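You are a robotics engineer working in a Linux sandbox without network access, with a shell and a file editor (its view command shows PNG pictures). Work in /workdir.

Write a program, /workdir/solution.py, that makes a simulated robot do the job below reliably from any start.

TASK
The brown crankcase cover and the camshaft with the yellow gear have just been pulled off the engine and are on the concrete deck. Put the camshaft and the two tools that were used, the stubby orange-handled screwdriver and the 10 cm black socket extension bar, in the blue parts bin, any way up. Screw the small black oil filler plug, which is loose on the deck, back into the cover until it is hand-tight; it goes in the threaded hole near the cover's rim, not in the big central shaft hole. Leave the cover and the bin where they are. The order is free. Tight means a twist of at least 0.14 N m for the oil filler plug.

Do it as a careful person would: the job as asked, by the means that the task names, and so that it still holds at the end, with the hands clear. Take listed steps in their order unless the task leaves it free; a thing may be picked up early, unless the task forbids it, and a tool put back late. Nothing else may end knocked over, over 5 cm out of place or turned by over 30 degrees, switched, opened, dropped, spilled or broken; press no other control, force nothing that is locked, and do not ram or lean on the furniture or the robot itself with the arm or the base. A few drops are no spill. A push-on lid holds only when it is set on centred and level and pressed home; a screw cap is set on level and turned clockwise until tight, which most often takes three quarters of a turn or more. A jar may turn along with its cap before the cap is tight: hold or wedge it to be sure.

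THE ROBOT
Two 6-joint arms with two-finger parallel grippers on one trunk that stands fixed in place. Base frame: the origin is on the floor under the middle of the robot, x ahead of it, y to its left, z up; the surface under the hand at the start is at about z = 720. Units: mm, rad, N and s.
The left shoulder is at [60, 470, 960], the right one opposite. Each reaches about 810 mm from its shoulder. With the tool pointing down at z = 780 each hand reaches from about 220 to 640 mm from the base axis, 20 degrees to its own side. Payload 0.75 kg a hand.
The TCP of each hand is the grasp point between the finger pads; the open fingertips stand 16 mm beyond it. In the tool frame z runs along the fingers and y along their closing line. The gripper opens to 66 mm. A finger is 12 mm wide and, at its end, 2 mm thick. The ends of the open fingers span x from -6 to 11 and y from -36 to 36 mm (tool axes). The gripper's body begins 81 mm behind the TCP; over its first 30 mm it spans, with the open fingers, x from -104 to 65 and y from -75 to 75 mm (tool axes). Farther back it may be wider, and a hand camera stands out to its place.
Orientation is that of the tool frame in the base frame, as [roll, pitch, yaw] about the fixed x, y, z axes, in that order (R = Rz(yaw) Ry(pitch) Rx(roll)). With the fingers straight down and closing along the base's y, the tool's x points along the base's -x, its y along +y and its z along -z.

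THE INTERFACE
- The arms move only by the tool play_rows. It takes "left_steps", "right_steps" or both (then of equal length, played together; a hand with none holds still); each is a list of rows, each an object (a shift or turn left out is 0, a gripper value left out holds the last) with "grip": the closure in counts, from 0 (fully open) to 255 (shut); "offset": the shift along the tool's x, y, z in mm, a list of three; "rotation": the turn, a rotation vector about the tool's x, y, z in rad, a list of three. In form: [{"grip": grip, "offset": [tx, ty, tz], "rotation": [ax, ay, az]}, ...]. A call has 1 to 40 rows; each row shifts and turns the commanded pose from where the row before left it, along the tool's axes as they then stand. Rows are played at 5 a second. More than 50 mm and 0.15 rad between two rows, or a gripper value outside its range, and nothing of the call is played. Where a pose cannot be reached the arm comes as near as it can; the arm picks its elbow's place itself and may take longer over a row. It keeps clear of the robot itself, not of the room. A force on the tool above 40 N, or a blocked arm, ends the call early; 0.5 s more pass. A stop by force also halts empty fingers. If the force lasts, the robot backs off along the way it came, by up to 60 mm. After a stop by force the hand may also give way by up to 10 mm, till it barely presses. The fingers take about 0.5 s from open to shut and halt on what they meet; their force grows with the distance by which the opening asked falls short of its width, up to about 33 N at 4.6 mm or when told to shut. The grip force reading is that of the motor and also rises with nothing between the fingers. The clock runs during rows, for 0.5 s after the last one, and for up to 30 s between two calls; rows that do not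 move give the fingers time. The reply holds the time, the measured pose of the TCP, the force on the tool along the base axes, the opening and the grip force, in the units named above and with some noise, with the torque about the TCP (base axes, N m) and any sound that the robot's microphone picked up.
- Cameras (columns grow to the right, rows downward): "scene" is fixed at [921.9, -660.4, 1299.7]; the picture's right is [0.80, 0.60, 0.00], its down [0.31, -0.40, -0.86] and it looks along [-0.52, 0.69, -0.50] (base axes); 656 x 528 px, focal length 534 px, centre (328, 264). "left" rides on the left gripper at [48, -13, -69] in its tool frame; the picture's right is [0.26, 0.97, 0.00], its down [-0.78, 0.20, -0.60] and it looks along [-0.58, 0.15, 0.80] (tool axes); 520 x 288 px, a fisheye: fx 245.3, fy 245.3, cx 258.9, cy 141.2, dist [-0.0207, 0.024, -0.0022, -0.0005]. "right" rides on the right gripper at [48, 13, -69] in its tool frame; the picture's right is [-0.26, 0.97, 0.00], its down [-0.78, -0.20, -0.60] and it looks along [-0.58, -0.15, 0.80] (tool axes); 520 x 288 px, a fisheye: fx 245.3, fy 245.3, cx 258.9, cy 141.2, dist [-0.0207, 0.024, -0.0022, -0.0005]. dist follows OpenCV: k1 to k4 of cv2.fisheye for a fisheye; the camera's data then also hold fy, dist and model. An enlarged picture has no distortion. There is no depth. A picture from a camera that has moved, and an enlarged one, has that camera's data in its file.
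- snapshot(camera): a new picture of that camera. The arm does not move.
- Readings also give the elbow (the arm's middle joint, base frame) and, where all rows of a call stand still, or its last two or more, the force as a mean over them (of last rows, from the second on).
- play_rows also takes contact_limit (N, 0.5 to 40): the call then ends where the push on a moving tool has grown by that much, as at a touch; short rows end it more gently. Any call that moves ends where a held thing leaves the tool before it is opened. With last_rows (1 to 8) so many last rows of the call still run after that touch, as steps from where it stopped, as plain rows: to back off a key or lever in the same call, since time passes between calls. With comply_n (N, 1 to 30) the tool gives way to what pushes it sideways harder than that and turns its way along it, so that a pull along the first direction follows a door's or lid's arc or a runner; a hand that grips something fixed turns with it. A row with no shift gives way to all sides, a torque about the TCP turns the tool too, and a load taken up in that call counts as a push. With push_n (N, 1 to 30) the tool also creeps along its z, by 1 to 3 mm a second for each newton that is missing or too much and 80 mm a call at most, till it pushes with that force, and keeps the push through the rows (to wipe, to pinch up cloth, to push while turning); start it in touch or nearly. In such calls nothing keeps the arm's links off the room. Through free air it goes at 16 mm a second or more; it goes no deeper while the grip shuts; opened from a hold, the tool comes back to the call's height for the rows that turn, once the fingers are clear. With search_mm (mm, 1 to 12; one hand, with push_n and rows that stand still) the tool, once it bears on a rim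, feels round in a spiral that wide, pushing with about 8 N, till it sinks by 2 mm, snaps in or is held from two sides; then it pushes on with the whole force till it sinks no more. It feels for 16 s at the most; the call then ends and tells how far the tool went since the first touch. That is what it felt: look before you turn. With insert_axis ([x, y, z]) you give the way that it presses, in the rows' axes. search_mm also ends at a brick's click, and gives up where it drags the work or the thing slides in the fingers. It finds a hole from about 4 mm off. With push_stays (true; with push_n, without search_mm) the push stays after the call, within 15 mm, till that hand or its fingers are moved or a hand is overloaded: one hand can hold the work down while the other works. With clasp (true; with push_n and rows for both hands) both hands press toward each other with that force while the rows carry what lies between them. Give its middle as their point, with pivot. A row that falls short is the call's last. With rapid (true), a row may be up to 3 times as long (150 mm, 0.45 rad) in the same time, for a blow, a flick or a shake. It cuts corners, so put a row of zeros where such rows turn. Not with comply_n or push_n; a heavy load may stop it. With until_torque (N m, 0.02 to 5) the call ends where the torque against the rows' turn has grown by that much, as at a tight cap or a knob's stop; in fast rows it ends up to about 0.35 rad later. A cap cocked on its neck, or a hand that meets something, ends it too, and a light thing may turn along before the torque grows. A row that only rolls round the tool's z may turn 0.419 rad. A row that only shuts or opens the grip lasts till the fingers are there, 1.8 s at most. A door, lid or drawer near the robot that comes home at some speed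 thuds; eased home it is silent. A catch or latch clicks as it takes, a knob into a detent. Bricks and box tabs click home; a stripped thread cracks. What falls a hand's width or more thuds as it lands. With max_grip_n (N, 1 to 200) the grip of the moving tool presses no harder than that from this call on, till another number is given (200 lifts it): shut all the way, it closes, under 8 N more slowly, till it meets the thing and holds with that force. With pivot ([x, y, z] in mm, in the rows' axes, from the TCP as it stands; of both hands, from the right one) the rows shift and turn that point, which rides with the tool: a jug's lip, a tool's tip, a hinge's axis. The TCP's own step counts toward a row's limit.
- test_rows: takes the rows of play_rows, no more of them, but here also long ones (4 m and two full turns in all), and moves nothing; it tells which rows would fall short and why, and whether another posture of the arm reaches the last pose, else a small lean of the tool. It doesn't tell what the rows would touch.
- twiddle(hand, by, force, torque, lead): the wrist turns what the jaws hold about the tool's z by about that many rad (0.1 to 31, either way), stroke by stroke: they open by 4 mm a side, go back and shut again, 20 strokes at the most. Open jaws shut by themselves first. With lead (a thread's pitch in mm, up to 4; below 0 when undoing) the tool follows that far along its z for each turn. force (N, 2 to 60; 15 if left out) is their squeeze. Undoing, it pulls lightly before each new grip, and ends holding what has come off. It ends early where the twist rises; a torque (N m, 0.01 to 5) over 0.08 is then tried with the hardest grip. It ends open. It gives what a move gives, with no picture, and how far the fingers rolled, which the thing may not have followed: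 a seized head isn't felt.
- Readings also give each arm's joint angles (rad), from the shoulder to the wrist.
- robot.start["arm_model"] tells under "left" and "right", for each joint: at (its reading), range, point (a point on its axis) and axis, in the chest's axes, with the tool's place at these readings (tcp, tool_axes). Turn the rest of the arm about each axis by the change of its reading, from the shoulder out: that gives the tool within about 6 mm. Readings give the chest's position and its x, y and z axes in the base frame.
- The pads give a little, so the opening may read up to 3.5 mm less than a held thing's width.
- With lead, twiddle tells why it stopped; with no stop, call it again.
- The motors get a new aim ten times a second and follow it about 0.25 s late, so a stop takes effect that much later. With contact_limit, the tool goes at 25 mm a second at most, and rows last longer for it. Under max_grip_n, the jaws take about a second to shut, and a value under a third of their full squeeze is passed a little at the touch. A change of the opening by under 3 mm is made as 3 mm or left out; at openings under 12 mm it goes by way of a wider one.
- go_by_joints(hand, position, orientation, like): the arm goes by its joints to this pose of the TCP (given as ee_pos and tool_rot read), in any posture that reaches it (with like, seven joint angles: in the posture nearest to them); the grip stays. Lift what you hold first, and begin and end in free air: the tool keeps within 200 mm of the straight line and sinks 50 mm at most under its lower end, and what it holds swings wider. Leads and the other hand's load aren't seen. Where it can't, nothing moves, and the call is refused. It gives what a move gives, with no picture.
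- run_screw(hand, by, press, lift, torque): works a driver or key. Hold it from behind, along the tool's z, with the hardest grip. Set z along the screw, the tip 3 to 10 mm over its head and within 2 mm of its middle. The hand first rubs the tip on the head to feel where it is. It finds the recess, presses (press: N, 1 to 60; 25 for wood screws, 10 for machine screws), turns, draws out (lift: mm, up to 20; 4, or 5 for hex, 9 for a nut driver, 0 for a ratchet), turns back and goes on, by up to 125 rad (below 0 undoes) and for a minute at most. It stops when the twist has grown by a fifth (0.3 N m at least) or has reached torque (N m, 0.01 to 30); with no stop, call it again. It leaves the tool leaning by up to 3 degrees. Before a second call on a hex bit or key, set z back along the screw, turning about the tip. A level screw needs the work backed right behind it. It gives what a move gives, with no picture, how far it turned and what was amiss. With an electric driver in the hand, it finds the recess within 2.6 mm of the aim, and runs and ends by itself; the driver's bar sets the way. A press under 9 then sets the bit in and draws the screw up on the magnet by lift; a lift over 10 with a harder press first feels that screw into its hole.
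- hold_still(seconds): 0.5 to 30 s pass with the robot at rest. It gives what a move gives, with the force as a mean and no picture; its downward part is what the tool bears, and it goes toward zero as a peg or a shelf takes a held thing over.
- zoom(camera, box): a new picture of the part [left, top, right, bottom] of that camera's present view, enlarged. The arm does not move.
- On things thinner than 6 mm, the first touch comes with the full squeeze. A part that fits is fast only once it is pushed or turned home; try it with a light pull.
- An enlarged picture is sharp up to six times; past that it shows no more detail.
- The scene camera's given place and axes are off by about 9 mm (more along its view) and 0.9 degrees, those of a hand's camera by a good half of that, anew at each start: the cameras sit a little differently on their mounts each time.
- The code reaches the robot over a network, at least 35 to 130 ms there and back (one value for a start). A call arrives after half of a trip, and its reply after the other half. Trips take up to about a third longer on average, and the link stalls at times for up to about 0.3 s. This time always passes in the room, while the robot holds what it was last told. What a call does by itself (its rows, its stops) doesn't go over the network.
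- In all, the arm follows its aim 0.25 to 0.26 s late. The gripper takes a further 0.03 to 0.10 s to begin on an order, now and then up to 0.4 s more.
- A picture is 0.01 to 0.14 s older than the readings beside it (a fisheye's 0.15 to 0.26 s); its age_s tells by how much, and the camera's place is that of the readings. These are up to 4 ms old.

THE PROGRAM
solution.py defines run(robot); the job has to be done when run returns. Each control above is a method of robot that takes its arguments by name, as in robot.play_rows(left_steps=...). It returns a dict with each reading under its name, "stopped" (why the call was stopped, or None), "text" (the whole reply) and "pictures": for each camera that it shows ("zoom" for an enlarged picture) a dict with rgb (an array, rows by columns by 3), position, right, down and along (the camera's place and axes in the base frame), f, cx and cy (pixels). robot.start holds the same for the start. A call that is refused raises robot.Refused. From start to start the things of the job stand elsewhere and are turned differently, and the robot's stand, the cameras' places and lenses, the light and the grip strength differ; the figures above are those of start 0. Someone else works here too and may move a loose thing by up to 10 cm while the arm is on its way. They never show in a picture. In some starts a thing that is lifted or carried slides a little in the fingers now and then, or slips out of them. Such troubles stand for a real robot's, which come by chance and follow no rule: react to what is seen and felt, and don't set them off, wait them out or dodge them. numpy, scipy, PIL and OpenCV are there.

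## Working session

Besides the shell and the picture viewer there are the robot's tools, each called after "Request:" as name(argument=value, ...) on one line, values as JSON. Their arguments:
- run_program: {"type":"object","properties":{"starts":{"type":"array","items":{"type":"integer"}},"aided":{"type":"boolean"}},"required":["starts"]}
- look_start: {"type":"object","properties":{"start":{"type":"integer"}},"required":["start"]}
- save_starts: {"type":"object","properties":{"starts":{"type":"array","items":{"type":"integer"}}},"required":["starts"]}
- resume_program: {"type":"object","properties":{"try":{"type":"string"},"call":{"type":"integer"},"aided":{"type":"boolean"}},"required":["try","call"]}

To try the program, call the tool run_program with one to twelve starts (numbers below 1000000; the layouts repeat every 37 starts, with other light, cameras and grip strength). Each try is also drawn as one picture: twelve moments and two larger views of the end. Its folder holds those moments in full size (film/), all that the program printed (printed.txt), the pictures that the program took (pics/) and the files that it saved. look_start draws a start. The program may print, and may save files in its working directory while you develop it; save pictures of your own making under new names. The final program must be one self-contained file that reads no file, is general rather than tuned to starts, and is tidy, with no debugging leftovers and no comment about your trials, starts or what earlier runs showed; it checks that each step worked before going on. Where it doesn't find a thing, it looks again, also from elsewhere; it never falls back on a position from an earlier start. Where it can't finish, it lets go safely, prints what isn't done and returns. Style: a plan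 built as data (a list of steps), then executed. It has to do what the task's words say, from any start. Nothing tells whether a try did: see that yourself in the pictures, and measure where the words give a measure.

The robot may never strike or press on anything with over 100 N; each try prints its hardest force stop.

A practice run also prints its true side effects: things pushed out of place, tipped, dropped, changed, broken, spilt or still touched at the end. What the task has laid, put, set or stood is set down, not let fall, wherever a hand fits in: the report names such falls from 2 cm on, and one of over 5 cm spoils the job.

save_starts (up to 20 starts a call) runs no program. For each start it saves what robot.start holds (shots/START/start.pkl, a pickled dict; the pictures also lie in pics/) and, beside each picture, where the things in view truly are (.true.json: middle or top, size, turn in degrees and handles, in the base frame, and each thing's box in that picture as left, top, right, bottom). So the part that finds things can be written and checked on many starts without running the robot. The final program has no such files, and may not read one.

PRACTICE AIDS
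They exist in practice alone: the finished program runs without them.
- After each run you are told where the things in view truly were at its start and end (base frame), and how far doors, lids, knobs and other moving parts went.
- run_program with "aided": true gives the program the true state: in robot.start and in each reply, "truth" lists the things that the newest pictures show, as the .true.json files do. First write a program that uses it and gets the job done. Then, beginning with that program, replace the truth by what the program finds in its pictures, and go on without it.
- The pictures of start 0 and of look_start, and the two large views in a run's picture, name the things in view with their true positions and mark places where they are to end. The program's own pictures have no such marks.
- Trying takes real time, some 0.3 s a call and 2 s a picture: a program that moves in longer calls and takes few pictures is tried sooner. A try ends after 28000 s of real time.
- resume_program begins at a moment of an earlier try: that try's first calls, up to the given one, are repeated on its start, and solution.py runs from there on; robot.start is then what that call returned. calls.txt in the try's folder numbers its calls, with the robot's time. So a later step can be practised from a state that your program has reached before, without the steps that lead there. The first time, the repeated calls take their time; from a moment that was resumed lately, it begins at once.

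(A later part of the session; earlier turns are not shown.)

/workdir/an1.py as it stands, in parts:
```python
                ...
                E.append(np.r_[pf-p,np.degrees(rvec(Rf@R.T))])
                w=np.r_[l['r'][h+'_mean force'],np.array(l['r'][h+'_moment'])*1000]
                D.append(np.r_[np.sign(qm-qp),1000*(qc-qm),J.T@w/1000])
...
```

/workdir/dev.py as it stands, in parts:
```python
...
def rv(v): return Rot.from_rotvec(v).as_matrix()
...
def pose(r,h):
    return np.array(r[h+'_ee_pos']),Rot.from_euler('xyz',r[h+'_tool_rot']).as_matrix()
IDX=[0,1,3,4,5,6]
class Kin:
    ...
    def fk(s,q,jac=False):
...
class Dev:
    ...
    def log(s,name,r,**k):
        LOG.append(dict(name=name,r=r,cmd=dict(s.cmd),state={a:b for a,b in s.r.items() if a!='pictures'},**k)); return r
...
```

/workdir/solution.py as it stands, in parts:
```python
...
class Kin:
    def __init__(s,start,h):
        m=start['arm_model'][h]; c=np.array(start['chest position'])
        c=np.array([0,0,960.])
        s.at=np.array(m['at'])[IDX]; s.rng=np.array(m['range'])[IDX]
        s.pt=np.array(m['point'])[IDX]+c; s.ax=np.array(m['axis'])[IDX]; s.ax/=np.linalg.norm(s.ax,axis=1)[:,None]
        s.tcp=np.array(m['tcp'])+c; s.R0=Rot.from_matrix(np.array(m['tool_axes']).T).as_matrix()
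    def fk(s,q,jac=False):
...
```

View /workdir/v/a.png

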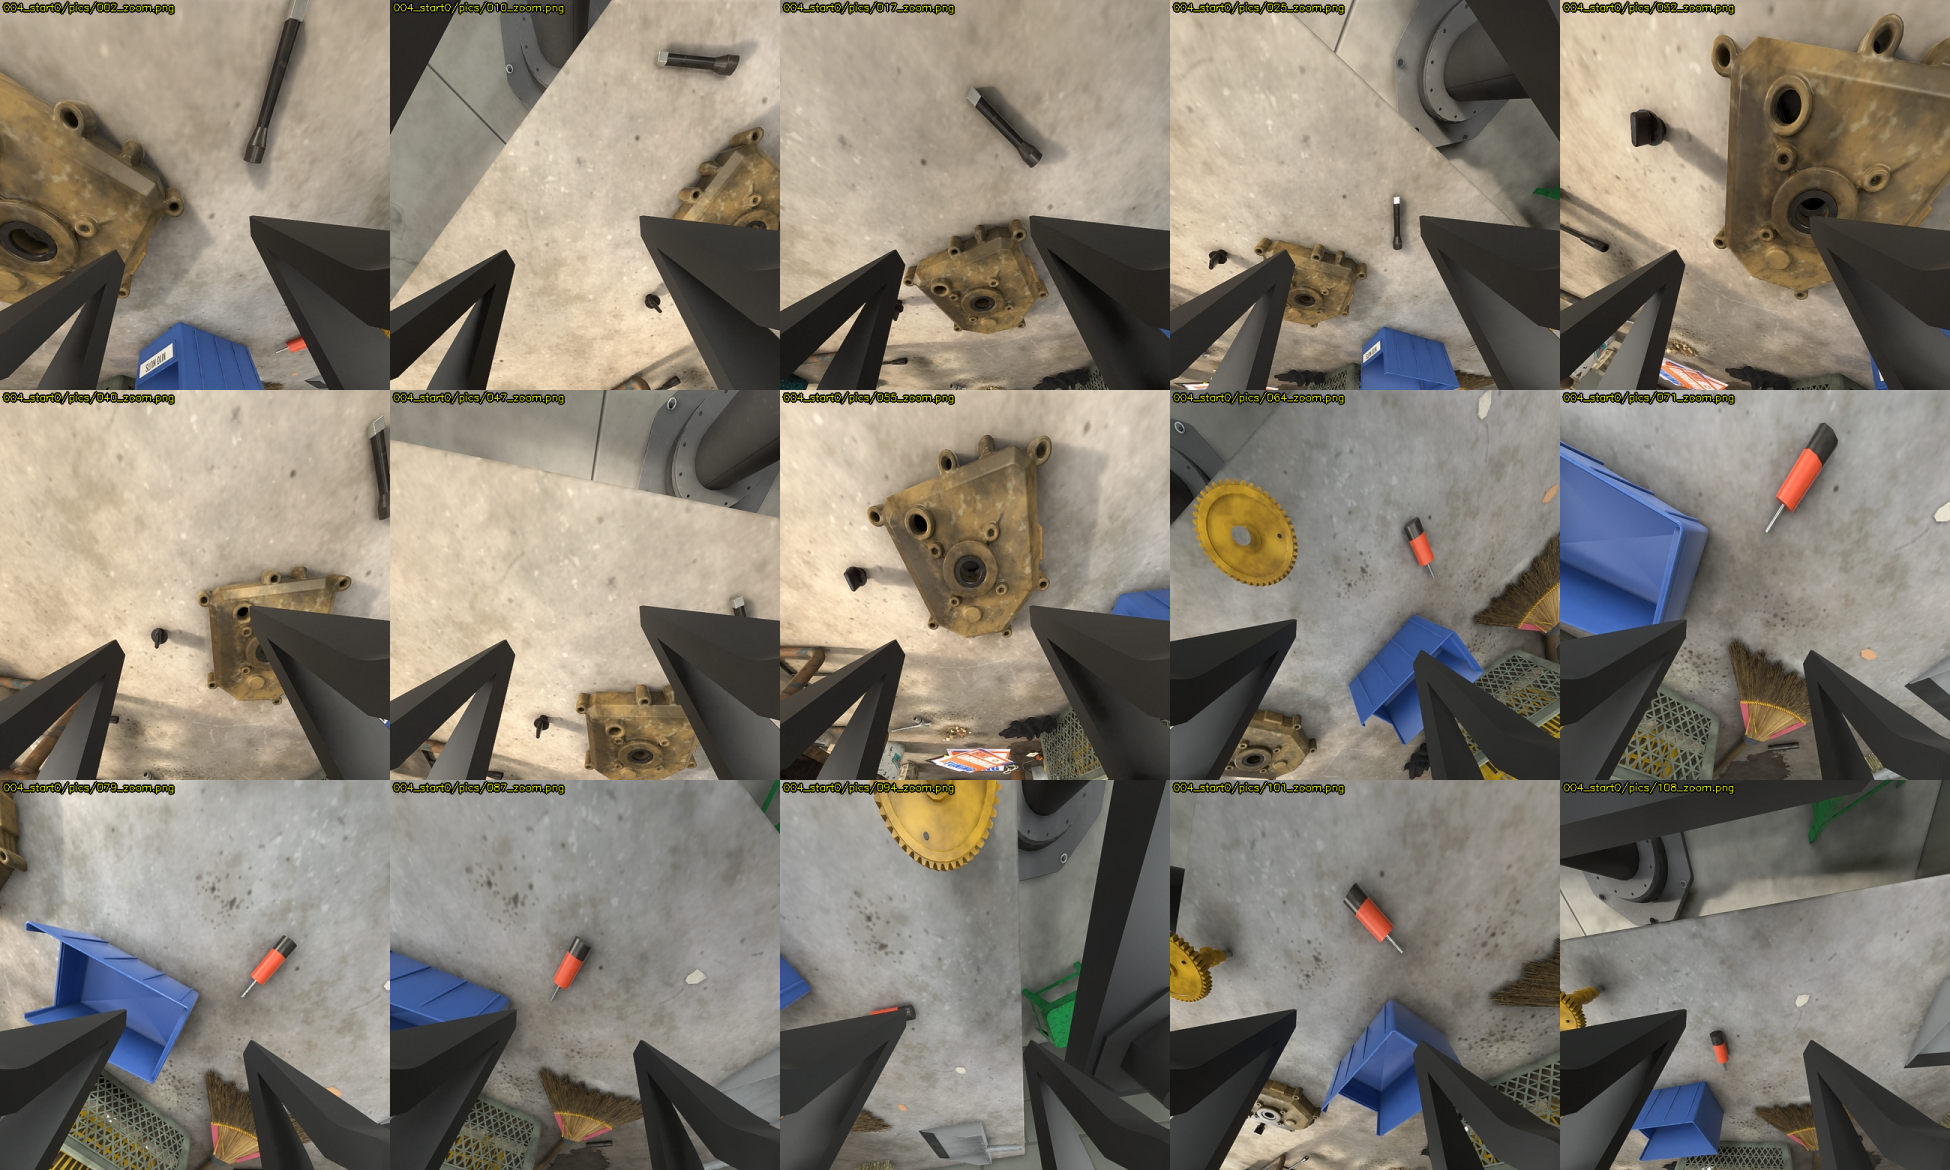

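```bash
cd /workdir; sed -i "s/l\['r'\]\[h+'_mean force'\]/l['r'].get(h+'_mean force',l['r'][h+'_ft_force'])/" an1.py; python3 an1.py; python3 -c "
import pickle
L=pickle.load(open('runs/004_start0/log.pkl','rb'))
print([ 'right_mean force' in l['r'] for l in L if l['name']=='go']); print(L[1]['r']['text'])"
```

```text
0 right fk err [-0.0559  0.0229  0.0244  0.0114 -0.005  -0.0028] [0.2431 0.2946 0.3606 0.0597 0.0774 0.0588]
  j 0 lag mrad [2.1571 2.4385] res 3.04  tau/mrad [-0.0353  0.0935] 0.514
  j 1 lag mrad [15.7693 -8.685 ] res 4.94  tau/mrad [0.0414 1.8077] 1.074
  j 2 lag mrad [ 5.5191 -0.5461] res 6.49  tau/mrad [-0.4439  0.6291] 3.343
  j 3 lag mrad [ 2.0408 -8.1213] res 5.24  tau/mrad [-0.0127 -0.0812] 0.189
  j 4 lag mrad [ 3.3004 -1.3151] res 4.5  tau/mrad [0.0115 0.7178] 3.627
  j 5 lag mrad [2.7556 4.2679] res 5.1  tau/mrad [-0.0003  0.0053] 0.039
[[ -1.    1.   -1.    1.   -1.   -1.   -4.3   7.3  -1.5   2.   -8.6  -6.1]
 [ -1.    1.   -1.   -1.    1.    1.   -1.2   3.8  -4.7  -9.4  -0.1   1.2]
 [  1.   -1.    1.   -1.   -1.   -1.    3.2 -32.    9.4  -6.5  -5.3  -3.2]
 [ -1.   -1.    1.    1.    1.   -1.    3.5 -25.2   4.9 -10.    1.1   8.7]
 [  1.    1.   -1.   -1.   -1.   -1.    5.3  12.7  -8.4  -9.9  -3.6   1. ]
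 [ -1.    1.   -1.   -1.   -1.   -1.   -0.1   8.7  -5.8 -13.3  -5.2   7.3]
 [  1.   -1.   -1.    1.    1.    1.    7.1 -29.   -5.7  -4.8  -0.6  12.7]
 [ -1.    1.   -1.    1.    1.    1.   -2.1  13.9 -21.2  -2.3  11.8   4.1]
 [  1.   -1.    1.   -1.   -1.   -1.    3.3 -28.5   8.5  -1.8  -1.1   1.1]
 [ -1.   -1.    1.    1.   -1.   -1.   -3.5 -23.4   9.    1.4  -7.7  -6.1]
 [ -1.    1.   -1.    1.    1.    1.    0.1   5.   -1.2  -4.5  -2.5   3.4]
 [  1.   -1.    1.   -1.   -1.   -1.    2.5 -28.6   6.6  -7.8  -4.5   2.7]
 [ -1.    1.   -1.   -1.    1.   -1.   -1.   10.9 -14.7  -9.7   5.    0.9]
 [  1.   -1.    1.    1.   -1.    1.    3.1 -27.1   7.2  -1.   -5.5   3. ]
 [ -1.   -1.    1.   -1.   -1.    1.   -2.4 -17.8   4.6 -24.3  -3.3  17.3]
 [ -1.    1.   -1.    1.    1.   -1.    3.9   6.1  -5.4 -12.8   3.    1. ]
 [  1.    1.    1.   -1.   -1.    1.    5.   10.1 -12.6  -8.1  -3.    5.9]
 [ -1.   -1.    1.    1.   -1.    1.   -1.5 -25.9   8.2 -10.2  -7.4   8.3]
 [  1.   -1.   -1.   -1.    1.   -1.    7.4 -20.3 -10.  -11.2   5.4   8.2]
 [ -1.    1.   -1.    1.   -1.    1.    1.6   2.1  -2.6 -11.2 -11.5   8.8]
 [  1.   -1.    1.   -1.    1.    1.    5.2 -22.9   5.9 -11.2   4.1   5.5]
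 [  1.    1.   -1.   -1.    1.   -1.    3.8  -2.7   8.2  -8.8  -7.3  -5.4]
 [ -1.   -1.    1.    1.   -1.   -1.   10.6 -12.9   2.9 -13.5   6.6   9.6]]
0 left fk err [-0.0925  0.0509 -0.0485  0.003   0.0022 -0.0043] [0.3022 0.3009 0.2778 0.0584 0.0758 0.0683]
  j 0 lag mrad [2.4457 5.0487] res 3.43  tau/mrad [-0.0354  0.4487] 0.592
  j 1 lag mrad [ 9.7268 -5.6824] res 9.48  tau/mrad [0.0332 1.2439] 1.125
  j 2 lag mrad [0.618  1.9638] res 9.23  tau/mrad [-0.0637  1.3642] 4.347
  j 3 lag mrad [ 0.4359 -8.9064] res 5.73  tau/mrad [-0.0065 -0.0791] 0.196
  j 4 lag mrad [0.8022 0.5575] res 6.5  tau/mrad [-0.1358  1.1097] 3.163
  j 5 lag mrad [2.7914 6.5054] res 6.32  tau/mrad [-0.0016  0.0163] 0.035
4 right fk err [ 0.044   0.0913 -0.1073  0.0159 -0.0098  0.0022] [0.2839 0.2636 0.3314 0.0621 0.0494 0.0661]
  j 0 lag mrad [1.2912 2.5078] res 3.01  tau/mrad [ 0.0031 -0.1164] 0.353
  j 1 lag mrad [16.4863  0.3247] res 3.84  tau/mrad [0.0188 0.5317] 1.482
  j 2 lag mrad [ 7.3911 -2.4688] res 5.49  tau/mrad [-0.491  -1.1228] 2.324
  j 3 lag mrad [ 1.7274 -4.5894] res 4.95  tau/mrad [-0.0166 -0.0451] 0.207
  j 4 lag mrad [4.5054 0.5792] res 3.87  tau/mrad [ 0.122  -0.1323] 2.996
  j 5 lag mrad [1.7158 3.3509] res 4.97  tau/mrad [-0.0068  0.0273] 0.047
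4 left fk err [ 0.0281  0.0502 -0.0156 -0.0138 -0.0067  0.0009] [0.2953 0.2626 0.2342 0.0495 0.0681 0.065 ]
  j 0 lag mrad [1.0133 0.3146] res 2.24  tau/mrad [-0.0513 -0.0315] 0.435
  j 1 lag mrad [ 9.9217 -2.4111] res 7.72  tau/mrad [0.0014 0.9177] 1.382
  j 2 lag mrad [3.0516 0.9163] res 6.52  tau/mrad [-0.3239  1.9674] 3.142
  j 3 lag mrad [ 2.3961 -3.7913] res 5.19  tau/mrad [-0.0128 -0.0346] 0.182
  j 4 lag mrad [ 1.919  -2.3875] res 5.22  tau/mrad [0.0079 1.3789] 2.583
  j 5 lag mrad [3.7094 1.3869] res 4.26  tau/mrad [-0.0042  0.002 ] 0.043
7 right fk err [-0.0462  0.0409  0.0374 -0.0076  0.0047  0.0281] [0.2352 0.2677 0.3665 0.0663 0.0464 0.0581]
  j 0 lag mrad [1.1854 2.7774] res 3.85  tau/mrad [-0.0564  0.2197] 0.553
  j 1 lag mrad [14.2214 -2.923 ] res 8.46  tau/mrad [0.0456 1.3859] 1.222
  j 2 lag mrad [7.1907 1.2164] res 11.64  tau/mrad [-0.2194  1.2911] 3.652
  j 3 lag mrad [ 2.0289 -8.205 ] res 4.78  tau/mrad [-0.0058 -0.0539] 0.169
  j 4 lag mrad [ 0.3635 -3.2539] res 6.92  tau/mrad [0.2265 1.6254] 3.002
  j 5 lag mrad [3.1151 3.3491] res 5.51  tau/mrad [-0.0018  0.0138] 0.049
7 left fk err [-0.0179  0.0245 -0.0668 -0.0051  0.0138  0.0055] [0.2897 0.2099 0.322  0.048  0.0669 0.0508]
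  j 0 lag mrad [1.8384 3.7153] res 5.07  tau/mrad [-0.0259  0.3023] 0.505
  j 1 lag mrad [13.354  -4.5744] res 8.13  tau/mrad [0.0366 0.8797] 1.122
  j 2 lag mrad [ 6.2951 -1.7673] res 7.19  tau/mrad [-0.3552  0.0214] 3.9
  j 3 lag mrad [ 3.0447 -4.6464] res 7.1  tau/mrad [-0.0025 -0.0654] 0.164
  j 4 lag mrad [2.4208 0.5437] res 5.49  tau/mrad [0.023 0.499] 3.256
  j 5 lag mrad [2.3442 2.8659] res 6.78  tau/mrad [-0.0016  0.0016] 0.049
[True, True, True, True, True, True, True, True, True, True, True, True, True, True, True, True, True, True, True, True, True, True, False, True, True, True, True, True, True, True, True, True, True, True, True, True, True, True, True, True, True, True, True, True, True, False]
time_s: 3.2
left_ee_pos: [323.8, 143.9, 1031.4]
left_tool_rot: [3.133, -0.007, -3.141]
left_ft_force: [-2.0, 1.2, -2.6]
left_mean force: [-1.27, 1.97, -1.58]
left_moment: [-0.23, -0.16, 0.02]
left_grip_width: 66.0
left_grasp_force: 0.1
left_joint angles: [0.89, 0.215, 0.0, 1.388, 0.0, 1.552, 0.888]
left_elbow: [136.9, 375.1, 1240.1]
right_ee_pos: [464.1, -113.7, 857.9]
right_tool_rot: [3.028, 0.08, -2.05]
right_ft_force: [-17.6, -14.0, 0.6]
right_mean force: [-16.85, -13.48, 0.07]
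right_moment: [-0.08, -0.1, -0.01]
right_grip_width: 66.0
right_grasp_force: 0.1
right_joint angles: [0.672, 0.737, 0.0, 1.127, 0.145, 1.255, -0.468]
right_elbow: [252.1, -317.0, 1142.1]
right joints allow a turn about the tool's z of: [3.491, -2.443]
chest position: [-0.0, -0.1, 960.1]
chest axes: [[1.0, 0.0, 0.0], [0.0, 1.0, 0.0], [0.0, 0.0, 1.0]]
```

```bash
cd /workdir; cat > sfm.py <<'E'
from dev import *
import cv2
from scipy.optimize import least_squares
from scipy.sparse import lil_matrix
np.set_printoptions(precision=2,suppress=True,linewidth=160)
class View:
    def __init__(s,pic):
        s.rgb=pic['rgb'];s.p=np.array(pic['position'],float)
        s.R=Rot.from_matrix(np.c_[pic['right'],pic['down'],pic['along']]).as_matrix()
        s.f=pic['f'];s.c=np.array([pic['cx'],pic['cy']])
    def proj(s,X):
        Y=(np.asarray(X,float)-s.p)@s.R
        return Y[...,:2]/np.maximum(Y[...,2:],1e-3)*s.f+s.c-0.5
    def ray(s,uv):
        uv=(np.asarray(uv,float)+0.5-s.c)/s.f
        return np.concatenate([uv,np.ones(uv.shape[:-1]+(1,))],-1)@s.R.T
    def onz(s,uv,z):
        d=s.ray(uv); return s.p+d*((z-s.p[2])/d[...,2:])
def feats(v,res=0.8):
    h=v.p[2]-720
    c=v.p[:2]+v.R[:2,2]*h*0.6; half=h*1.3
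    n=int(2*half/res)
    g=np.stack(np.meshgrid(np.arange(n),np.arange(n)),-1)*res+c-half
    uv=v.proj(np.dstack([g,np.full((n,n),720.)])).astype(np.float32)
    gray=cv2.cvtColor(v.rgb,cv2.COLOR_RGB2GRAY)
    hsv=cv2.cvtColor(v.rgb,cv2.COLOR_RGB2HSV)
    ok=((gray>85)&(hsv[...,1]<80)).astype(np.uint8)
    ok=cv2.morphologyEx(ok,cv2.MORPH_CLOSE,np.ones((5,5),np.uint8))
    ok=cv2.erode(ok,np.ones((9,9),np.uint8),borderValue=0)
    im=cv2.remap(gray.astype(np.float32),uv[...,0],uv[...,1],cv2.INTER_CUBIC)
    m=cv2.remap(ok,uv[...,0],uv[...,1],cv2.INTER_NEAREST).astype(np.float32)
    bg=cv2.GaussianBlur(im*m,(0,0),12)/np.maximum(cv2.GaussianBlur(m,(0,0),12),1e-3)
    d=np.clip(128+m*(im/np.maximum(bg,1)-1)*900,0,255).astype(np.uint8)
    k,de=cv2.SIFT_create(1500,contrastThreshold=0.03).detectAndCompute(d,m.astype(np.uint8))
    xy=np.array([p.pt for p in k])*res+c-half
    v.xy=xy;v.uv=v.proj(np.c_[xy,np.full(len(xy),720.)]);v.de=de;v.d=d
def match(a,b):
    m=cv2.BFMatcher().knnMatch(a.de,b.de,k=2)
    m=np.array([(x.queryIdx,x.trainIdx) for x,y in m if x.distance<0.8*y.distance]).reshape(-1,2)
    m=m[np.linalg.norm(a.xy[m[:,0]]-b.xy[m[:,1]],axis=1)<80]
    if len(m)<12: return None
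    H,inl=cv2.findHomography(a.xy[m[:,0]],b.xy[m[:,1]],cv2.RANSAC,1.2)
    if H is None or inl.sum()<15: return None
    return m[inl[:,0]>0]
def load(path):
    L=pickle.load(open(path,'rb')); V=[]
    for l in L:
        if l['name']=='zoom' and l['cam']!='scene':
            v=View(l['r']['pictures']['zoom']); v.h=l['cam']; v.tp,v.tR=pose(l['state'],v.h); v.q=np.array(l['state'][v.h+'_joint angles'])[IDX]
            v.p0=v.p.copy();v.R0=v.R.copy();V.append(v)
    return L,V
def bundle(V):
    for v in V: feats(v)
    P=[]
    for i in range(len(V)):
        for j in range(i):
            if np.linalg.norm(V[i].p[:2]-V[j].p[:2])>350: continue
            m=match(V[i],V[j])
            if m is not None:
                m=m[np.random.default_rng(0).permutation(len(m))[:40]]
                P.append((i,j,V[i].uv[m[:,0]],V[j].uv[m[:,1]]))
    print('pairs',len(P),'feat',np.mean([len(v.xy) for v in V]),'deg',np.bincount([p[0] for p in P]+[p[1] for p in P]))
    def setx(x):
        for v,y in zip(V,x.reshape(-1,6)):
            Q=rv(y[3:]/200); v.R=Q@v.R0; v.p=v.tp+y[:3]+Q@(v.p0-v.tp); v.y=y
    def f(x):
        setx(x); r=[]
        for i,j,a,b in P:
            r.append((V[j].proj(V[i].onz(a,720))-b).ravel()); r.append((V[i].proj(V[j].onz(b,720))-a).ravel())
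        r.append((x.reshape(-1,6)*[.05,.05,.05,.01,.01,.01]).ravel())
        return np.concatenate(r)
    x=np.zeros(6*len(V)); n=len(f(x)); S=lil_matrix((n,len(x)),dtype=int); k=0
    for i,j,a,b in P:
        S[k:k+4*len(a),6*i:6*i+6]=1;S[k:k+4*len(a),6*j:6*j+6]=1;k+=4*len(a)
    for i in range(len(x)): S[k+i,i]=1
    from scipy.optimize._numdiff import approx_derivative,group_columns
    S=S.tocsr();G=group_columns(S)
    for it in range(12):
        r=f(x);J=approx_derivative(f,x,method='2-point',abs_step=1e-4,sparsity=(S,G))
        w=1/np.sqrt(1+(r/(0.5 if it>3 else 5))**2); w[-len(x):]=1
        J=J.multiply(w[:,None]).tocsr(); x=x-np.linalg.solve((J.T@J).toarray(),J.T@(r*w))
    r=f(x);print('median px',np.median(np.abs(r[:-len(x)])))
if __name__=='__main__':
    for s in sys.argv[1:]:
        L,V=load(f'runs/{s}/log.pkl'); bundle(V)
        for v in V:
            if s==sys.argv[1]: print(v.h[0],v.tp.round(),v.q,'dp',v.y[:3].round(1),'rot',np.degrees(v.y[3:]/200).round(2),'tool',np.degrees(v.tR.T@v.y[3:]/200).round(2))
        pickle.dump(V,open(f'runs/{s}/V.pkl','wb'))
E
time python3 sfm.py 004_start0 004_start4 004_start7
```

```text
pairs 483 feat 1490.1136363636363 deg [21 20 25 21 23 21 25 24 24 22 28 21 22 24 20 22 27 19 19 16 19 24 30 25 23 28 21 19 27 27 21 19 22 20 21 20 21 18 20 20 21 19 18 19]
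median px 0.10461890605731128
r [ 464. -114.  858.] [ 0.67  0.74  1.13  0.14  1.25 -0.47] dp [-3.8  1.1 -2.4] rot [ 1.26 -1.47  0.83] tool [ 0.65 -1.68 -1.08]
r [ 560. -280.  924.] [0.35 0.76 0.86 0.04 1.59 1.5 ] dp [ 3.3 -8.5 -3.6] rot [-0.01 -1.8   0.99] tool [-1.6  -0.81 -1.01]
r [ 412. -165.  869.] [ 0.72  0.48  1.53 -0.02  1.12  0.85] dp [ 1.4  0.  -2.5] rot [ 1.   -1.62  1.12] tool [-1.21 -1.49 -1.09]
r [ 376. -326.  951.] [0.3  0.08 1.86 0.23 1.31 0.76] dp [ 1.5 -4.3 -3.1] rot [ 0.16 -2.15  0.65] tool [-1.03 -1.7  -1.05]
r [ 346. -218.  965.] [0.65 0.12 1.74 0.14 1.29 0.34] dp [-0.9  0.7 -2.1] rot [ 1.11 -1.76  0.78] tool [-0.54 -1.89 -1.05]
r [ 468. -266.  843.] [ 0.55  0.51  1.59 -0.21  1.06  0.3 ] dp [-0.2 -1.2 -3.8] rot [ 0.88 -1.35  1.44] tool [-0.41 -1.8  -1.12]
r [ 390. -153.  902.] [ 0.78  0.41  1.53 -0.04  1.18  0.77] dp [ 0.6  1.  -2.3] rot [ 1.1  -1.48  1.12] tool [-1.1  -1.54 -1.05]
r [ 557. -196.  965.] [0.48 0.73 0.77 0.06 1.52 1.23] dp [ 4.4 -4.7 -1.5] rot [ 0.22 -1.97  0.81] tool [-1.48 -1.17 -1.  ]
r [ 340. -143.  966.] [ 0.93  0.36  1.4  -0.14  1.52  0.02] dp [-4.3  1.1 -3.4] rot [ 1.54 -0.82  1.23] tool [-0.13 -1.88 -1.  ]
r [ 315. -207.  946.] [ 0.81  0.06  1.88 -0.03  1.15  0.01] dp [-4.   2.  -1.9] rot [ 1.35 -1.29  1.14] tool [-0.03 -1.9  -1.09]
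r [ 504. -159.  996.] [0.56 0.59 0.93 0.13 1.5  1.41] dp [ 4.1 -4.  -1.1] rot [ 0.33 -1.95  0.66] tool [-1.6  -0.92 -0.98]
r [ 438. -228.  823.] [ 0.64  0.47  1.76 -0.21  0.82  0.36] dp [-0.6  0.7 -2.6] rot [ 0.97 -1.36  1.43] tool [-0.51 -1.8  -1.14]
r [ 576. -203.  873.] [ 0.57  0.93  0.72 -0.27  1.47 -0.06] dp [-0.3 -2.2 -4.1] rot [ 0.78 -1.21  1.47] tool [ 0.13 -1.77 -1.03]
r [ 332. -155.  848.] [0.81 0.4  1.76 0.11 1.01 1.06] dp [ 1.   0.3 -2.7] rot [ 1.11 -1.65  1.06] tool [-1.45 -1.22 -1.22]
r [ 364. -285.  826.] [ 0.57  0.15  2.31 -0.1   0.36  1.24] dp [ 2.6 -1.7  0.4] rot [ 0.35 -1.85  1.13] tool [-1.51 -1.02 -1.23]
r [ 502. -291.  955.] [ 0.4   0.55  1.13 -0.02  1.6   0.02] dp [-0.8 -2.7 -3.8] rot [ 0.79 -1.67  1.04] tool [ 0.02 -1.87 -0.99]
r [ 501. -161.  889.] [ 0.69  0.66  1.17 -0.23  1.24  0.65] dp [ 1.9 -0.4 -2.1] rot [ 0.78 -1.35  1.41] tool [-0.86 -1.6  -1.06]
r [ 384. -328.  835.] [0.4  0.33 1.94 0.04 1.02 0.96] dp [ 1.6 -4.8 -4.7] rot [ 0.45 -1.84  1.11] tool [-1.28 -1.4  -1.11]
r [ 349. -295.  892.] [ 0.58  0.2   1.92 -0.06  1.21  0.21] dp [-2.5 -0.9 -4.3] rot [ 1.16 -1.4   1.16] tool [-0.33 -1.84 -1.07]
r [ 562. -184.  892.] [0.42 0.68 1.16 0.32 1.06 0.42] dp [ 3.6 -1.7 -0. ] rot [ 0.18 -2.28  0.4 ] tool [-0.52 -1.94 -1.16]
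r [ 375. -320.  877.] [ 0.45  0.2   1.96 -0.    1.08  0.91] dp [ 1.6 -3.8 -3.6] rot [ 0.53 -1.8   1.14] tool [-1.21 -1.47 -1.1 ]
r [ 546. -164.  960.] [ 0.6   0.82  0.64 -0.1   1.61  0.36] dp [ 1.6 -1.  -1.8] rot [ 0.72 -1.61  1.12] tool [-0.46 -1.8  -0.96]
l [449.  84. 983.] [0.78 0.75 0.67 0.   1.71 0.07] dp [-1.1  4.  -1.7] rot [ 0.46  1.36 -0.01] tool [0.53 1.34 0.  ]
l [ 546.  180. 1009.] [ 0.58  0.76  0.57 -0.11  1.69  0.61] dp [-2.4 -0.7 -3.2] rot [ 0.02  1.29 -0.01] tool [-0.09  1.29  0.06]
l [ 419.  181. 1003.] [ 0.8   0.46  1.14 -0.29  1.69 -0.13] dp [1.2 6.3 0.3] rot [0.48 1.25 0.41] tool [0.74 1.19 0.05]
l [ 415.  153. 1003.] [0.63 0.3  1.38 0.25 1.31 0.31] dp [-3.3  1.2 -2.4] rot [ 0.11  1.34 -0.28] tool [ 0.26  1.34 -0.12]
l [515. 282. 963.] [ 0.41  0.59  1.04 -0.04  1.63  0.15] dp [-2.1  1.3  0. ] rot [-0.12  1.37  0.14] tool [ 0.47  1.3  -0.01]
l [617. 390. 966.] [0.13 0.91 0.43 0.03 1.81 0.48] dp [-2.2 -4.  -1.5] rot [-0.51  1.18 -0.05] tool [0.08 1.29 0.03]
l [452.  59. 982.] [ 0.83  0.68  0.82 -0.06  1.47  1.98] dp [ 0.6 -7.  -3.1] rot [0.53 0.58 0.05] tool [-0.75 -0.26 -0.01]
l [ 430.  143. 1024.] [ 0.59  0.73  0.63  0.37  2.01 -0.47] dp [ 1.2  5.7 -0.1] rot [ 0.57  1.57 -0.41] tool [ 1.23  1.21 -0.06]
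l [ 566.  321. 1010.] [0.2  0.64 0.8  0.23 1.69 0.54] dp [-1.8 -4.2 -0.3] rot [-0.44  1.25 -0.19] tool [ 0.03  1.33 -0.08]
l [291. 252. 964.] [ 0.87 -0.17  2.1  -0.2   1.08  0.89] dp [-2.7  3.7 -4. ] rot [0.35 0.95 0.18] tool [-0.32  0.98 -0.09]
l [ 486.  179. 1012.] [ 0.49  0.74  0.63  0.3   1.9  -0.04] dp [-1.5  3.   0.2] rot [ 0.18  1.5  -0.27] tool [ 0.69  1.37 -0.06]
l [465. 396. 973.] [0.17 0.17 1.65 0.04 1.27 0.42] dp [-2.9 -2.9 -2.1] rot [-0.58  1.18 -0.01] tool [ 0.24  1.29 -0.07]
l [509. 308. 949.] [0.32 0.44 1.33 0.06 1.36 1.41] dp [ 0.  -7.4 -1.2] rot [-0.08  0.84  0.06] tool [-0.71  0.45 -0.11]
l [330. 372. 955.] [ 0.29 -0.22  2.18  0.09  1.1  -0.64] dp [-0.6  5.4 -2.6] rot [-0.17  1.72 -0.01] tool [ 1.44  0.93 -0.17]
l [345. 294. 978.] [ 0.56 -0.    1.85 -0.01  1.35  1.68] dp [-1.2 -5.2 -1.6] rot [0.27 0.65 0.08] tool [-0.71  0.05 -0.07]
l [ 508.  430. 1026.] [-0.    0.39  1.17  0.21  1.69 -1.15] dp [ 3.   3.8 -1.2] rot [-0.42  1.73 -0.26] tool [ 1.77  0.32 -0.05]
l [313. 320. 953.] [ 0.64 -0.24  2.21 -0.18  1.03  0.14] dp [-1.4  6.4 -3.5] rot [0.21 1.37 0.2 ] tool [ 0.54  1.28 -0.11]
l [531. 344. 991.] [ 0.24  0.49  1.11  0.06  1.58 -0.9 ] dp [ 2.5  4.5 -1.2] rot [-0.09  1.74 -0.03] tool [ 1.62  0.65 -0.06]
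l [335. 224. 926.] [ 0.79  0.14  1.85 -0.12  1.18 -0.18] dp [ 0.6  8.6 -1.4] rot [0.57 1.41 0.25] tool [ 0.92  1.24 -0.08]
l [436. 448. 962.] [-0.01  0.16  1.71  0.14  1.36 -1.22] dp [ 2.1  4.3 -1.4] rot [-0.47  1.73 -0.07] tool [ 1.77  0.24 -0.12]
l [ 315.  483. 1001.] [-0.07 -0.32  2.1   0.02  1.36 -0.47] dp [-1.9  2.2 -1.9] rot [-0.85  1.39  0.05] tool [ 1.32  0.95 -0.08]
l [396. 445. 976.] [ 0.12 -0.24  2.16 -0.1   0.88 -0.85] dp [ 2.1  6.  -3.6] rot [-0.42  1.66  0.12] tool [ 1.6   0.58 -0.21]
pairs 500 feat 1492.3636363636363 deg [21 26 27 30 24 22 25 26 25 21 21 28 23 22 20 24 22 21 21 21 22 22 21 21 16 21 29 31 20 22 21 20 25 28 20 21 16 27 21 19 21 21 21 24]
median px 0.17546226533050913
pairs 474 feat 1492.6136363636363 deg [23 24 24 25 23 26 30 24 23 25 20 23 20 21 21 23 24 21 25 21 20 24 27 19 19 19 21 16 21 19 23 17 17 18 29 19 21 19 20 20 17 17 22 18]
median px 0.15555954412374717
real	2m43.361s
user	3m11.092s
sys	0m6.166s
```

```bash
cd /workdir; cat > an2.py <<'E'
from sfm import *
def grav(K,q):
    # lever-like gravity torques
    R=np.eye(3);t=np.zeros(3);A=[];P=[]
    for i in range(6):
        A.append(R@K.ax[i]);P.append(R@K.pt[i]+t)
        Ri=rv(K.ax[i]*(q[i]-K.at[i])); t=t+R@(K.pt[i]-Ri@K.pt[i]);R=R@Ri
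    p=R@K.tcp+t;R=R@K.R0
    ms=[(1,0.8,(P[1]+P[2])/2),(2,0.4,(P[2]+P[3])/2),(3,0.4,(P[3]+P[4])/2),(4,0.3,(P[4]+P[5])/2),(5,0.7,p+R@[-10,0,-110])]
    return np.array([sum(m*9.81*A[i]@np.cross(c-P[i],[0,0,-1e-3]) for k,m,c in ms if k>=i) for i in range(6)])
for s in ['004_start0','004_start4','004_start7']:
    V=pickle.load(open(f'runs/{s}/V.pkl','rb')); L=pickle.load(open(f'runs/{s}/log.pkl','rb'))
    for model in ('off','off+sag','off+sag+play'):
        A=[];b=[]
        for n,v in enumerate(V):
            K=Kin(L[0]['r'],v.h); p,R,J=K.fk(v.q,True); J=J*np.array([1,1,1,200,200,200])[:,None]/1000
            g=grav(K,v.q)
            T=np.zeros((6,6));T[:3,:3]=R;T[3:,3:]=R*0.2
            blk=[J,T]
            if 'sag' in model: blk.append((J*g)[:,[1,2,3,4]])
            if 'play' in model: blk.append((J*np.tanh(g/0.05))[:,[3,4,5]])
            B=np.hstack(blk); Z=np.zeros_like(B)
            G=np.zeros((6,4));G[0,0]=G[1,1]=1;G[:3,2]=np.cross([0,0,1],p-[450,0,0])/1000;G[5,2]=0.2;G[:3,3]=(v.p-[450,0,720])/1000
            A.append(np.hstack([B,Z,G] if v.h=='right' else [Z,B,G]));b.append(v.y)
        A=np.vstack(A);b=np.concatenate(b)
        x=np.linalg.solve(A.T@A+np.eye(A.shape[1])*1e-4,A.T@b); r=(b-A@x).reshape(-1,6)
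        print(s,model,'res mm',r[:,:3].std(0),'deg',np.degrees(r[:,3:].std(0)/200))
        n=B.shape[1];print('   R',x[:n].round(1));print('   L',x[n:2*n].round(1),'G',x[2*n:].round(1))
E
python3 an2.py
```

```text
004_start0 off res mm [0.26 0.24 0.3 ] deg [0.05 0.04 0.02]
   R [ 11.6   0.9  -2.5  -4.3 -23.  -12.1  -3.2   3.8   4.8  -4.   -7.7 -12.1]
   L [-14.2  -1.2   4.7   4.1  19.2   2.4   6.6   1.3   3.1   8.3  -0.   -2.5] G [  0.6 -10.1 -18.6   7.4]
004_start0 off+sag res mm [0.25 0.2  0.27] deg [0.05 0.04 0.02]
   R [ 11.8  -3.1  -1.8  -4.2 -23.1 -12.1  -3.2   3.9   5.1  -3.7  -7.5 -12.1   0.3   0.2   1.   -1. ]
   L [-14.1  -4.1  16.2   4.   19.8   2.5   6.6   1.2   3.4   8.5   0.   -2.5   0.3  -2.7   0.6   6.4] G [  0.8 -10.  -18.6   7.3]
004_start0 off+sag+play res mm [0.26 0.19 0.27] deg [0.05 0.04 0.02]
   R [ 11.8  -3.1  -1.9  -4.2 -23.  -12.   -3.2   3.9   5.1  -3.7  -7.4 -12.    0.3   0.2   2.1  -0.5  -0.1  -0.    0.8]
   L [-14.1  -3.9  15.4   4.1  19.7   2.5   6.6   1.2   3.5   8.5   0.1  -2.5   0.2  -2.5   5.9   3.9  -1.    0.3   0.7] G [  0.7 -10.  -18.6   7.4]
004_start4 off res mm [0.37 0.33 0.59] deg [0.08 0.07 0.08]
   R [  4.6   1.1   3.8 -63.6  -4.2 -34.2   4.7   2.3  -5.3   1.2   8.1 -34.2]
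   L [ -7.2  -1.1  -6.   69.4 -54.3   9.8  -3.6   0.3   1.6  -6.1  -8.4  -9.8] G [-5.2  9.8 14.2  0.8]
004_start4 off+sag res mm [0.34 0.29 0.58] deg [0.07 0.07 0.08]
   R [  5.2  -3.3   8.7 -64.   -4.8 -33.7   4.6   2.3  -5.2   1.2   8.2 -33.7   0.4  -0.7   4.6  -4. ]
   L [ -6.4  -2.2 -22.3  69.3 -53.3  10.   -3.8   0.2   2.   -6.3  -9.  -10.    0.    3.8   8.9   2.5] G [-4.8 10.1 14.7  1. ]
004_start4 off+sag+play res mm [0.32 0.29 0.58] deg [0.07 0.06 0.08]
   R [  5.1  -2.5   8.5 -64.2  -4.6 -33.8   4.6   2.3  -5.2   1.1   8.2 -33.8   0.3  -0.7   1.3 -12.2   0.6   1.5   0.3]
   L [ -6.5  -2.4 -20.5  69.4 -52.8  10.1  -3.8   0.2   2.2  -6.4  -9.  -10.1   0.    3.3   8.7   1.2   0.1   0.3   2.9] G [-4.8 10.1 14.5  1. ]
004_start7 off res mm [0.35 0.32 0.37] deg [0.07 0.1  0.08]
   R [-7.8 -4.9  4.3 35.3 37.3  7.9 -4.7 -7.8  7.6 -3.4  4.2  7.9]
   L [ 22.2   3.2  -2.4 -74.1  53.4 -29.8  -2.2   4.4   2.6  -2.4   2.8  29.8] G [ 3.9  0.7  2.6 -5.1]
004_start7 off+sag res mm [0.3  0.27 0.35] deg [0.07 0.1  0.09]
   R [-7.9 -9.2 13.6 34.9 37.6  7.9 -4.6 -7.7  7.6 -3.7  4.6  7.9  0.5 -2.2 -3.3 -3. ]
   L [ 22.1   2.4   7.1 -74.1  54.4 -29.8  -2.2   4.5   2.7  -2.4   2.4  29.8   0.1  -2.4   4.3   2.4] G [ 3.9  0.8  2.6 -5.6]
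004_start7 off+sag+play res mm [0.28 0.28 0.35] deg [0.07 0.1  0.07]
   R [-7.9 -9.3 13.7 34.8 37.6  7.9 -4.6 -7.7  7.6 -3.7  4.6  7.9  0.5 -2.3 -4.3 -3.   0.2  0.   0.3]
   L [ 21.9   1.4   8.6 -74.   55.9 -30.   -2.3   4.5   3.1  -2.6   1.9  30.    0.2  -3.   -3.6   6.3   1.6  -0.1   8.6] G [ 3.9  0.8  2.5 -5.6]
```

```bash
cd /workdir
mkdir -p src; cat > src/a_geom.py <<'E'
import itertools

import cv2
import numpy as np
from scipy.optimize import least_squares, minimize
from scipy.spatial.transform import Rotation

DECK = 720.0
UP = np.array([0.0, 0.0, 1.0])
FINGERS_DOWN = np.diag([-1.0, 1.0, -1.0])
HANDS = ("left", "right")


class Trouble(Exception):
    """A step did not work out."""


# ---------------------------------------------------------------- geometry

def turn(vector):
    return cv2.Rodrigues(np.asarray(vector, float))[0]


def turn_vector(matrix):
    return Rotation.from_matrix(matrix).as_rotvec()


def yaw_turn(angle):
    return turn([0.0, 0.0, angle])


def unit(vector):
    vector = np.asarray(vector, float)
    return vector / np.linalg.norm(vector, axis=-1, keepdims=True)


def level(angle):
    return np.array([np.cos(angle), np.sin(angle), 0.0])


def heading(vector):
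    return float(np.arctan2(vector[1], vector[0]))


def wrap(angle, period=2 * np.pi):
    return (angle + period / 2) % period - period / 2


class Pose:
    """A place p and axes R (as columns)."""

    def __init__(self, p, R=np.eye(3)):
        self.p, self.R = np.array(p, float), np.array(R, float)

    def __matmul__(self, other):
        return Pose(self.p + self.R @ other.p, self.R @ other.R)

    def __call__(self, points):
        return np.asarray(points, float) @ self.R.T + self.p

    def inverse(self):
        return Pose(-self.R.T @ self.p, self.R.T)

    def shifted(self, shift):
        return Pose(self.p + shift, self.R)

    def turned(self, vector, about):
        matrix = turn(vector)
        return Pose(about + matrix @ (self.p - about), matrix @ self.R)

    def nudged(self, step):
        return self @ Pose(step[:3], turn(step[3:]))

    def toward(self, other, share):
        return Pose(self.p + share * (other.p - self.p),
                    self.R @ turn(share * turn_vector(self.R.T @ other.R)))

    def gap(self, other):
        return (np.linalg.norm(other.p - self.p),
                np.linalg.norm(turn_vector(self.R.T @ other.R)))


def pointing_down(position, yaw=0.0, lean=0.0, lean_to=0.0):
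    """Tool pose facing yaw, with the fingertips leaning out toward lean_to."""
    tilt = turn(lean * np.cross(level(lean_to), UP))
    return Pose(position, tilt @ yaw_turn(yaw) @ FINGERS_DOWN)


class Chain:
    """Kinematics of one arm."""

    JOINTS = [0, 1, 3, 4, 5, 6]

    def __init__(self, start, hand):
        model = start["arm_model"][hand]
        chest = Pose(start["chest position"], np.transpose(start["chest axes"]))
        self.zero = np.array(model["at"])[self.JOINTS]
        self.limits = np.array(model["range"])[self.JOINTS]
        self.points = chest(np.array(model["point"])[self.JOINTS])
        self.axes = unit(np.array(model["axis"])[self.JOINTS] @ chest.R.T)
        tool_axes = Rotation.from_matrix(np.transpose(model["tool_axes"])).as_matrix()
        self.tool = chest @ Pose(model["tcp"], tool_axes)
        self.shoulder = self.points[1]

    def links(self, q):
        """Tool pose, and a point on and the direction of each joint's axis."""
        R, t, points, axes = np.eye(3), np.zeros(3), [], []
        for point, axis, angle in zip(self.points, self.axes, q - self.zero):
            points.append(R @ point + t)
            axes.append(R @ axis)
            R = R @ turn(axis * angle)
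            t = points[-1] - R @ point
        return Pose(t, R) @ self.tool, np.array(points), np.array(axes)

    def forward(self, q):
        return self.links(q)[0]

    def inverse(self, goal, q):
        """Joint angles near q that give the goal, and the miss in mm."""
        for _ in range(40):
            pose, points, axes = self.links(q)
            error = np.r_[goal.p - pose.p, 200 * turn_vector(goal.R @ pose.R.T)]
            if np.linalg.norm(error) < 0.02:
                break
            J = np.vstack([np.cross(axes, pose.p - points).T, 200 * axes.T])
            step = np.linalg.solve(J.T @ J + 4 * np.eye(6), J.T @ error)
            q = q + step * min(1.0, 0.4 / np.abs(step).max())
        return q, np.linalg.norm(error)


# ---------------------------------------------------------------- cameras

class View:
    """An enlarged (undistorted) picture with its camera's pose."""

    def __init__(self, picture, hand=None, q=None):
        self.rgb, self.hand, self.q = picture["rgb"], hand, q
        axes = np.c_[picture["right"], picture["down"], picture["along"]]
        self.read_pose = Pose(picture["position"], Rotation.from_matrix(axes).as_matrix())
        self.pose = self.read_pose
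        self.f = picture["f"]
        self.centre = np.array([picture["cx"], picture["cy"]]) - 0.5

    def project(self, points):
        local = (np.asarray(points, float) - self.pose.p) @ self.pose.R
        return local[..., :2] / np.maximum(local[..., 2:], 1e-2) * self.f + self.centre

    def directions(self, pixels):
        flat = (np.asarray(pixels, float) - self.centre) / self.f
        return np.concatenate([flat, np.ones(flat.shape[:-1] + (1,))], -1)

    def on_plane(self, pixels, z):
        rays = self.directions(pixels) @ self.pose.R.T
        return self.pose.p + rays * (z - self.pose.p[2]) / np.minimum(rays[..., 2:], -1e-3)

    def sample(self, image, points, method=cv2.INTER_LINEAR, outside=0):
        pixels = np.clip(self.project(points), -1e4, 1e4).astype(np.float32)
        return cv2.remap(image, pixels[..., 0], pixels[..., 1], method, borderValue=outside)


def plane_grid(low, high, step, z):
    x, y = np.meshgrid(np.arange(low[0], high[0], step), np.arange(low[1], high[1], step))
    return np.dstack([x, y, np.full(x.shape, z)])


# ---------------------------------------------------------------- calibration

def deck_marks(view):
    """Specks of the deck in a view: their pixels, places and descriptors."""
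    height = view.pose.p[2] - DECK
    middle = view.pose.p + 0.6 * height * view.pose.R[:, 2]
    grid = plane_grid(middle - 1.3 * height, middle + 1.3 * height, 0.9, DECK)
    grey = cv2.cvtColor(view.rgb, cv2.COLOR_RGB2GRAY)
    saturation = cv2.cvtColor(view.rgb, cv2.COLOR_RGB2HSV)[..., 1]
    plain = (grey > 0.5 * np.percentile(grey, 70)) & (saturation < np.median(saturation) + 45)
    plain = cv2.morphologyEx(plain.astype(np.uint8), cv2.MORPH_CLOSE, np.ones((5, 5)))
    plain = cv2.erode(plain, np.ones((9, 9)), borderValue=0)
    mask = view.sample(plain, grid, cv2.INTER_NEAREST)
    image = view.sample(grey.astype(np.float32), grid, cv2.INTER_CUBIC) * mask
    weight = cv2.GaussianBlur(mask.astype(np.float32), (0, 0), 11)
    ground = cv2.GaussianBlur(image, (0, 0), 11) / np.maximum(weight, 1e-3)
    specks = np.clip(128 + 900 * mask * (image / np.maximum(ground, 1) - 1), 0, 255)
    finder = cv2.SIFT_create(1500, contrastThreshold=0.02)
    keys, descriptors = finder.detectAndCompute(specks.astype(np.uint8), mask)
    if len(keys) < 20:
        return None
    places = grid[0, 0] + 0.9 * np.array([key.pt + (0.0,) for key in keys]) - [0.22, 0.22, 0]
    return view.project(places), places[:, :2], descriptors


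def common_marks(first, second):
    """Pixels of the same specks in two views."""
    found = cv2.BFMatcher().knnMatch(first[2], second[2], k=2)
    pairs = np.array([(a.queryIdx, a.trainIdx) for a, b in found
                      if a.distance < 0.8 * b.distance], int).reshape(-1, 2)
    pairs = pairs[np.linalg.norm(first[1][pairs[:, 0]] - second[1][pairs[:, 1]], axis=1) < 130]
    if len(pairs) < 16:
        return None
    _, fits = cv2.findHomography(first[1][pairs[:, 0]], second[1][pairs[:, 1]], cv2.RANSAC, 1.3)
    if fits is None or fits.sum() < 16:
        return None
    pairs = pairs[fits[:, 0] > 0]
    pairs = pairs[::max(1, len(pairs) // 50)]
    return first[0][pairs[:, 0]], second[0][pairs[:, 1]]


def true_camera(chain, errors, view):
    """Camera pose given an arm's errors: six joint offsets, then six of the camera's mount."""
    shift = chain.forward(view.q + errors[:6]) @ chain.forward(view.q).inverse()
    return (shift @ view.read_pose).nudged(errors[6:])


def calibrate(chains, views):
    """Errors of each arm under which all views agree on the deck, with their uncertainty."""
    marks = [deck_marks(view) for view in views]
    links = []
    for i, j in itertools.combinations(range(len(views)), 2):
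        if marks[i] and marks[j] and views[i].pose.gap(views[j].pose)[0] < 520:
            shared = common_marks(marks[i], marks[j])
            if shared:
                links.append((i, j, views[i].directions(shared[0]), views[j].directions(shared[1])))
    if not links:
        raise Trouble("the deck's texture could not be followed from view to view")
    owner = [np.concatenate([[link[k]] * len(link[2]) for link in links]) for k in (0, 1)]
    rays = [np.concatenate([link[k] for link in links]) for k in (2, 3)]
    arm_spread = [0.012, 0.005, 0.005, 0.06, 0.06, 0.04] + [5.0] * 3 + [0.007] * 3
    spread = np.r_[arm_spread, arm_spread, ([0.25] * 3 + [0.001] * 3) * len(views)]

    def columns(n):
        first = 12 * HANDS.index(views[n].hand)
        return np.r_[first:first + 12, 24 + 6 * n:30 + 6 * n]

    def camera(n, scaled):
        values = (scaled * spread)[columns(n)]
        return true_camera(chains[views[n].hand], values[:12], views[n]).nudged(values[12:])

    def ground(pose, directions):
        along = directions @ pose.R.T
        return pose.p[:2] + along[:, :2] * (DECK - pose.p[2]) / along[:, 2:]

    x = np.zeros(len(spread))
    for tolerance in (30, 10, 3, 1, 0.6, 0.6, 0.6):
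        misses, J = np.zeros((len(owner[0]), 2)), np.zeros((len(owner[0]), 2, len(x)))
        for n, (side, sign) in itertools.product(range(len(views)), ((0, 1), (1, -1))):
            own = owner[side] == n
            places = ground(camera(n, x), rays[side][own])
            misses[own] += sign * places
            for column in columns(n):
                trial = x + 1e-3 * (np.arange(len(x)) == column)
                J[own, :, column] += sign * (ground(camera(n, trial), rays[side][own]) - places) / 1e-3
        weights = 1 / (0.6 * np.sqrt(1 + (misses ** 2).sum(1) / tolerance ** 2))
        J = (J * weights[:, None, None]).reshape(-1, len(x))
        normal = J.T @ J + np.eye(len(x))
        x -= np.linalg.solve(normal, J.T @ (misses * weights[:, None]).ravel() + x)
    for n, view in enumerate(views):
        view.pose = camera(n, x)
    doubt = np.sqrt(np.diag(np.linalg.inv(normal))) * spread
    return ({hand: (x * spread)[12 * k:12 * k + 12] for k, hand in enumerate(HANDS)},
            {hand: doubt[12 * k:12 * k + 12] for k, hand in enumerate(HANDS)},
            float(np.median(np.linalg.norm(misses, axis=1))))
E
cat > an3.py <<'E'
import sys,pickle,time; sys.path.insert(0,'src')
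from a_geom import *
np.set_printoptions(precision=1,suppress=True,linewidth=170)
SC=np.array([1e3]*6+[1]*3+[1e3]*3)
def load(s):
    L=pickle.load(open(f'runs/{s}/log.pkl','rb'))
    C={h:Chain(L[0]['r'],h) for h in HANDS}
    V=[View(l['r']['pictures']['zoom'],l['cam'],np.array(l['state'][l['cam']+'_joint angles'])[Chain.JOINTS]) for l in L if l['name']=='zoom' and l['cam']!='scene']
    return L,C,V
if __name__=='__main__':
  for s in ['004_start0','004_start4','004_start7']:
    for sel in (slice(0,None,3),slice(1,None,3),slice(None)):
        L,C,V=load(s); V=V[sel]; t=time.time()
        e,d,m=calibrate(C,V)
        print(s,len(V),round(m,2),round(time.time()-t,1))
        for h in HANDS: print('   ',h[0],e[h]*SC, '+-',d[h]*SC if sel.start==0 else '')
    pickle.dump((C,V,e),open(f'runs/{s}/cal.pkl','wb'))
E
python3 an3.py
```

```text
Traceback (most recent call last):
  File "/workdir/an3.py", line 14, in <module>
    e,d,m=calibrate(C,V)
          ~~~~~~~~~^^^^^
  File "/workdir/src/a_geom.py", line 215, in calibrate
    marks = [deck_marks(view) for view in views]
             ~~~~~~~~~~^^^^^^
  File "/workdir/src/a_geom.py", line 182, in deck_marks
    specks = np.clip(128 + 900 * mask * (image / np.maximum(ground, 1) - 1), 0, 255)
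                           ~~~~^~~~~~
OverflowError: Python integer 900 out of bounds for uint8
```

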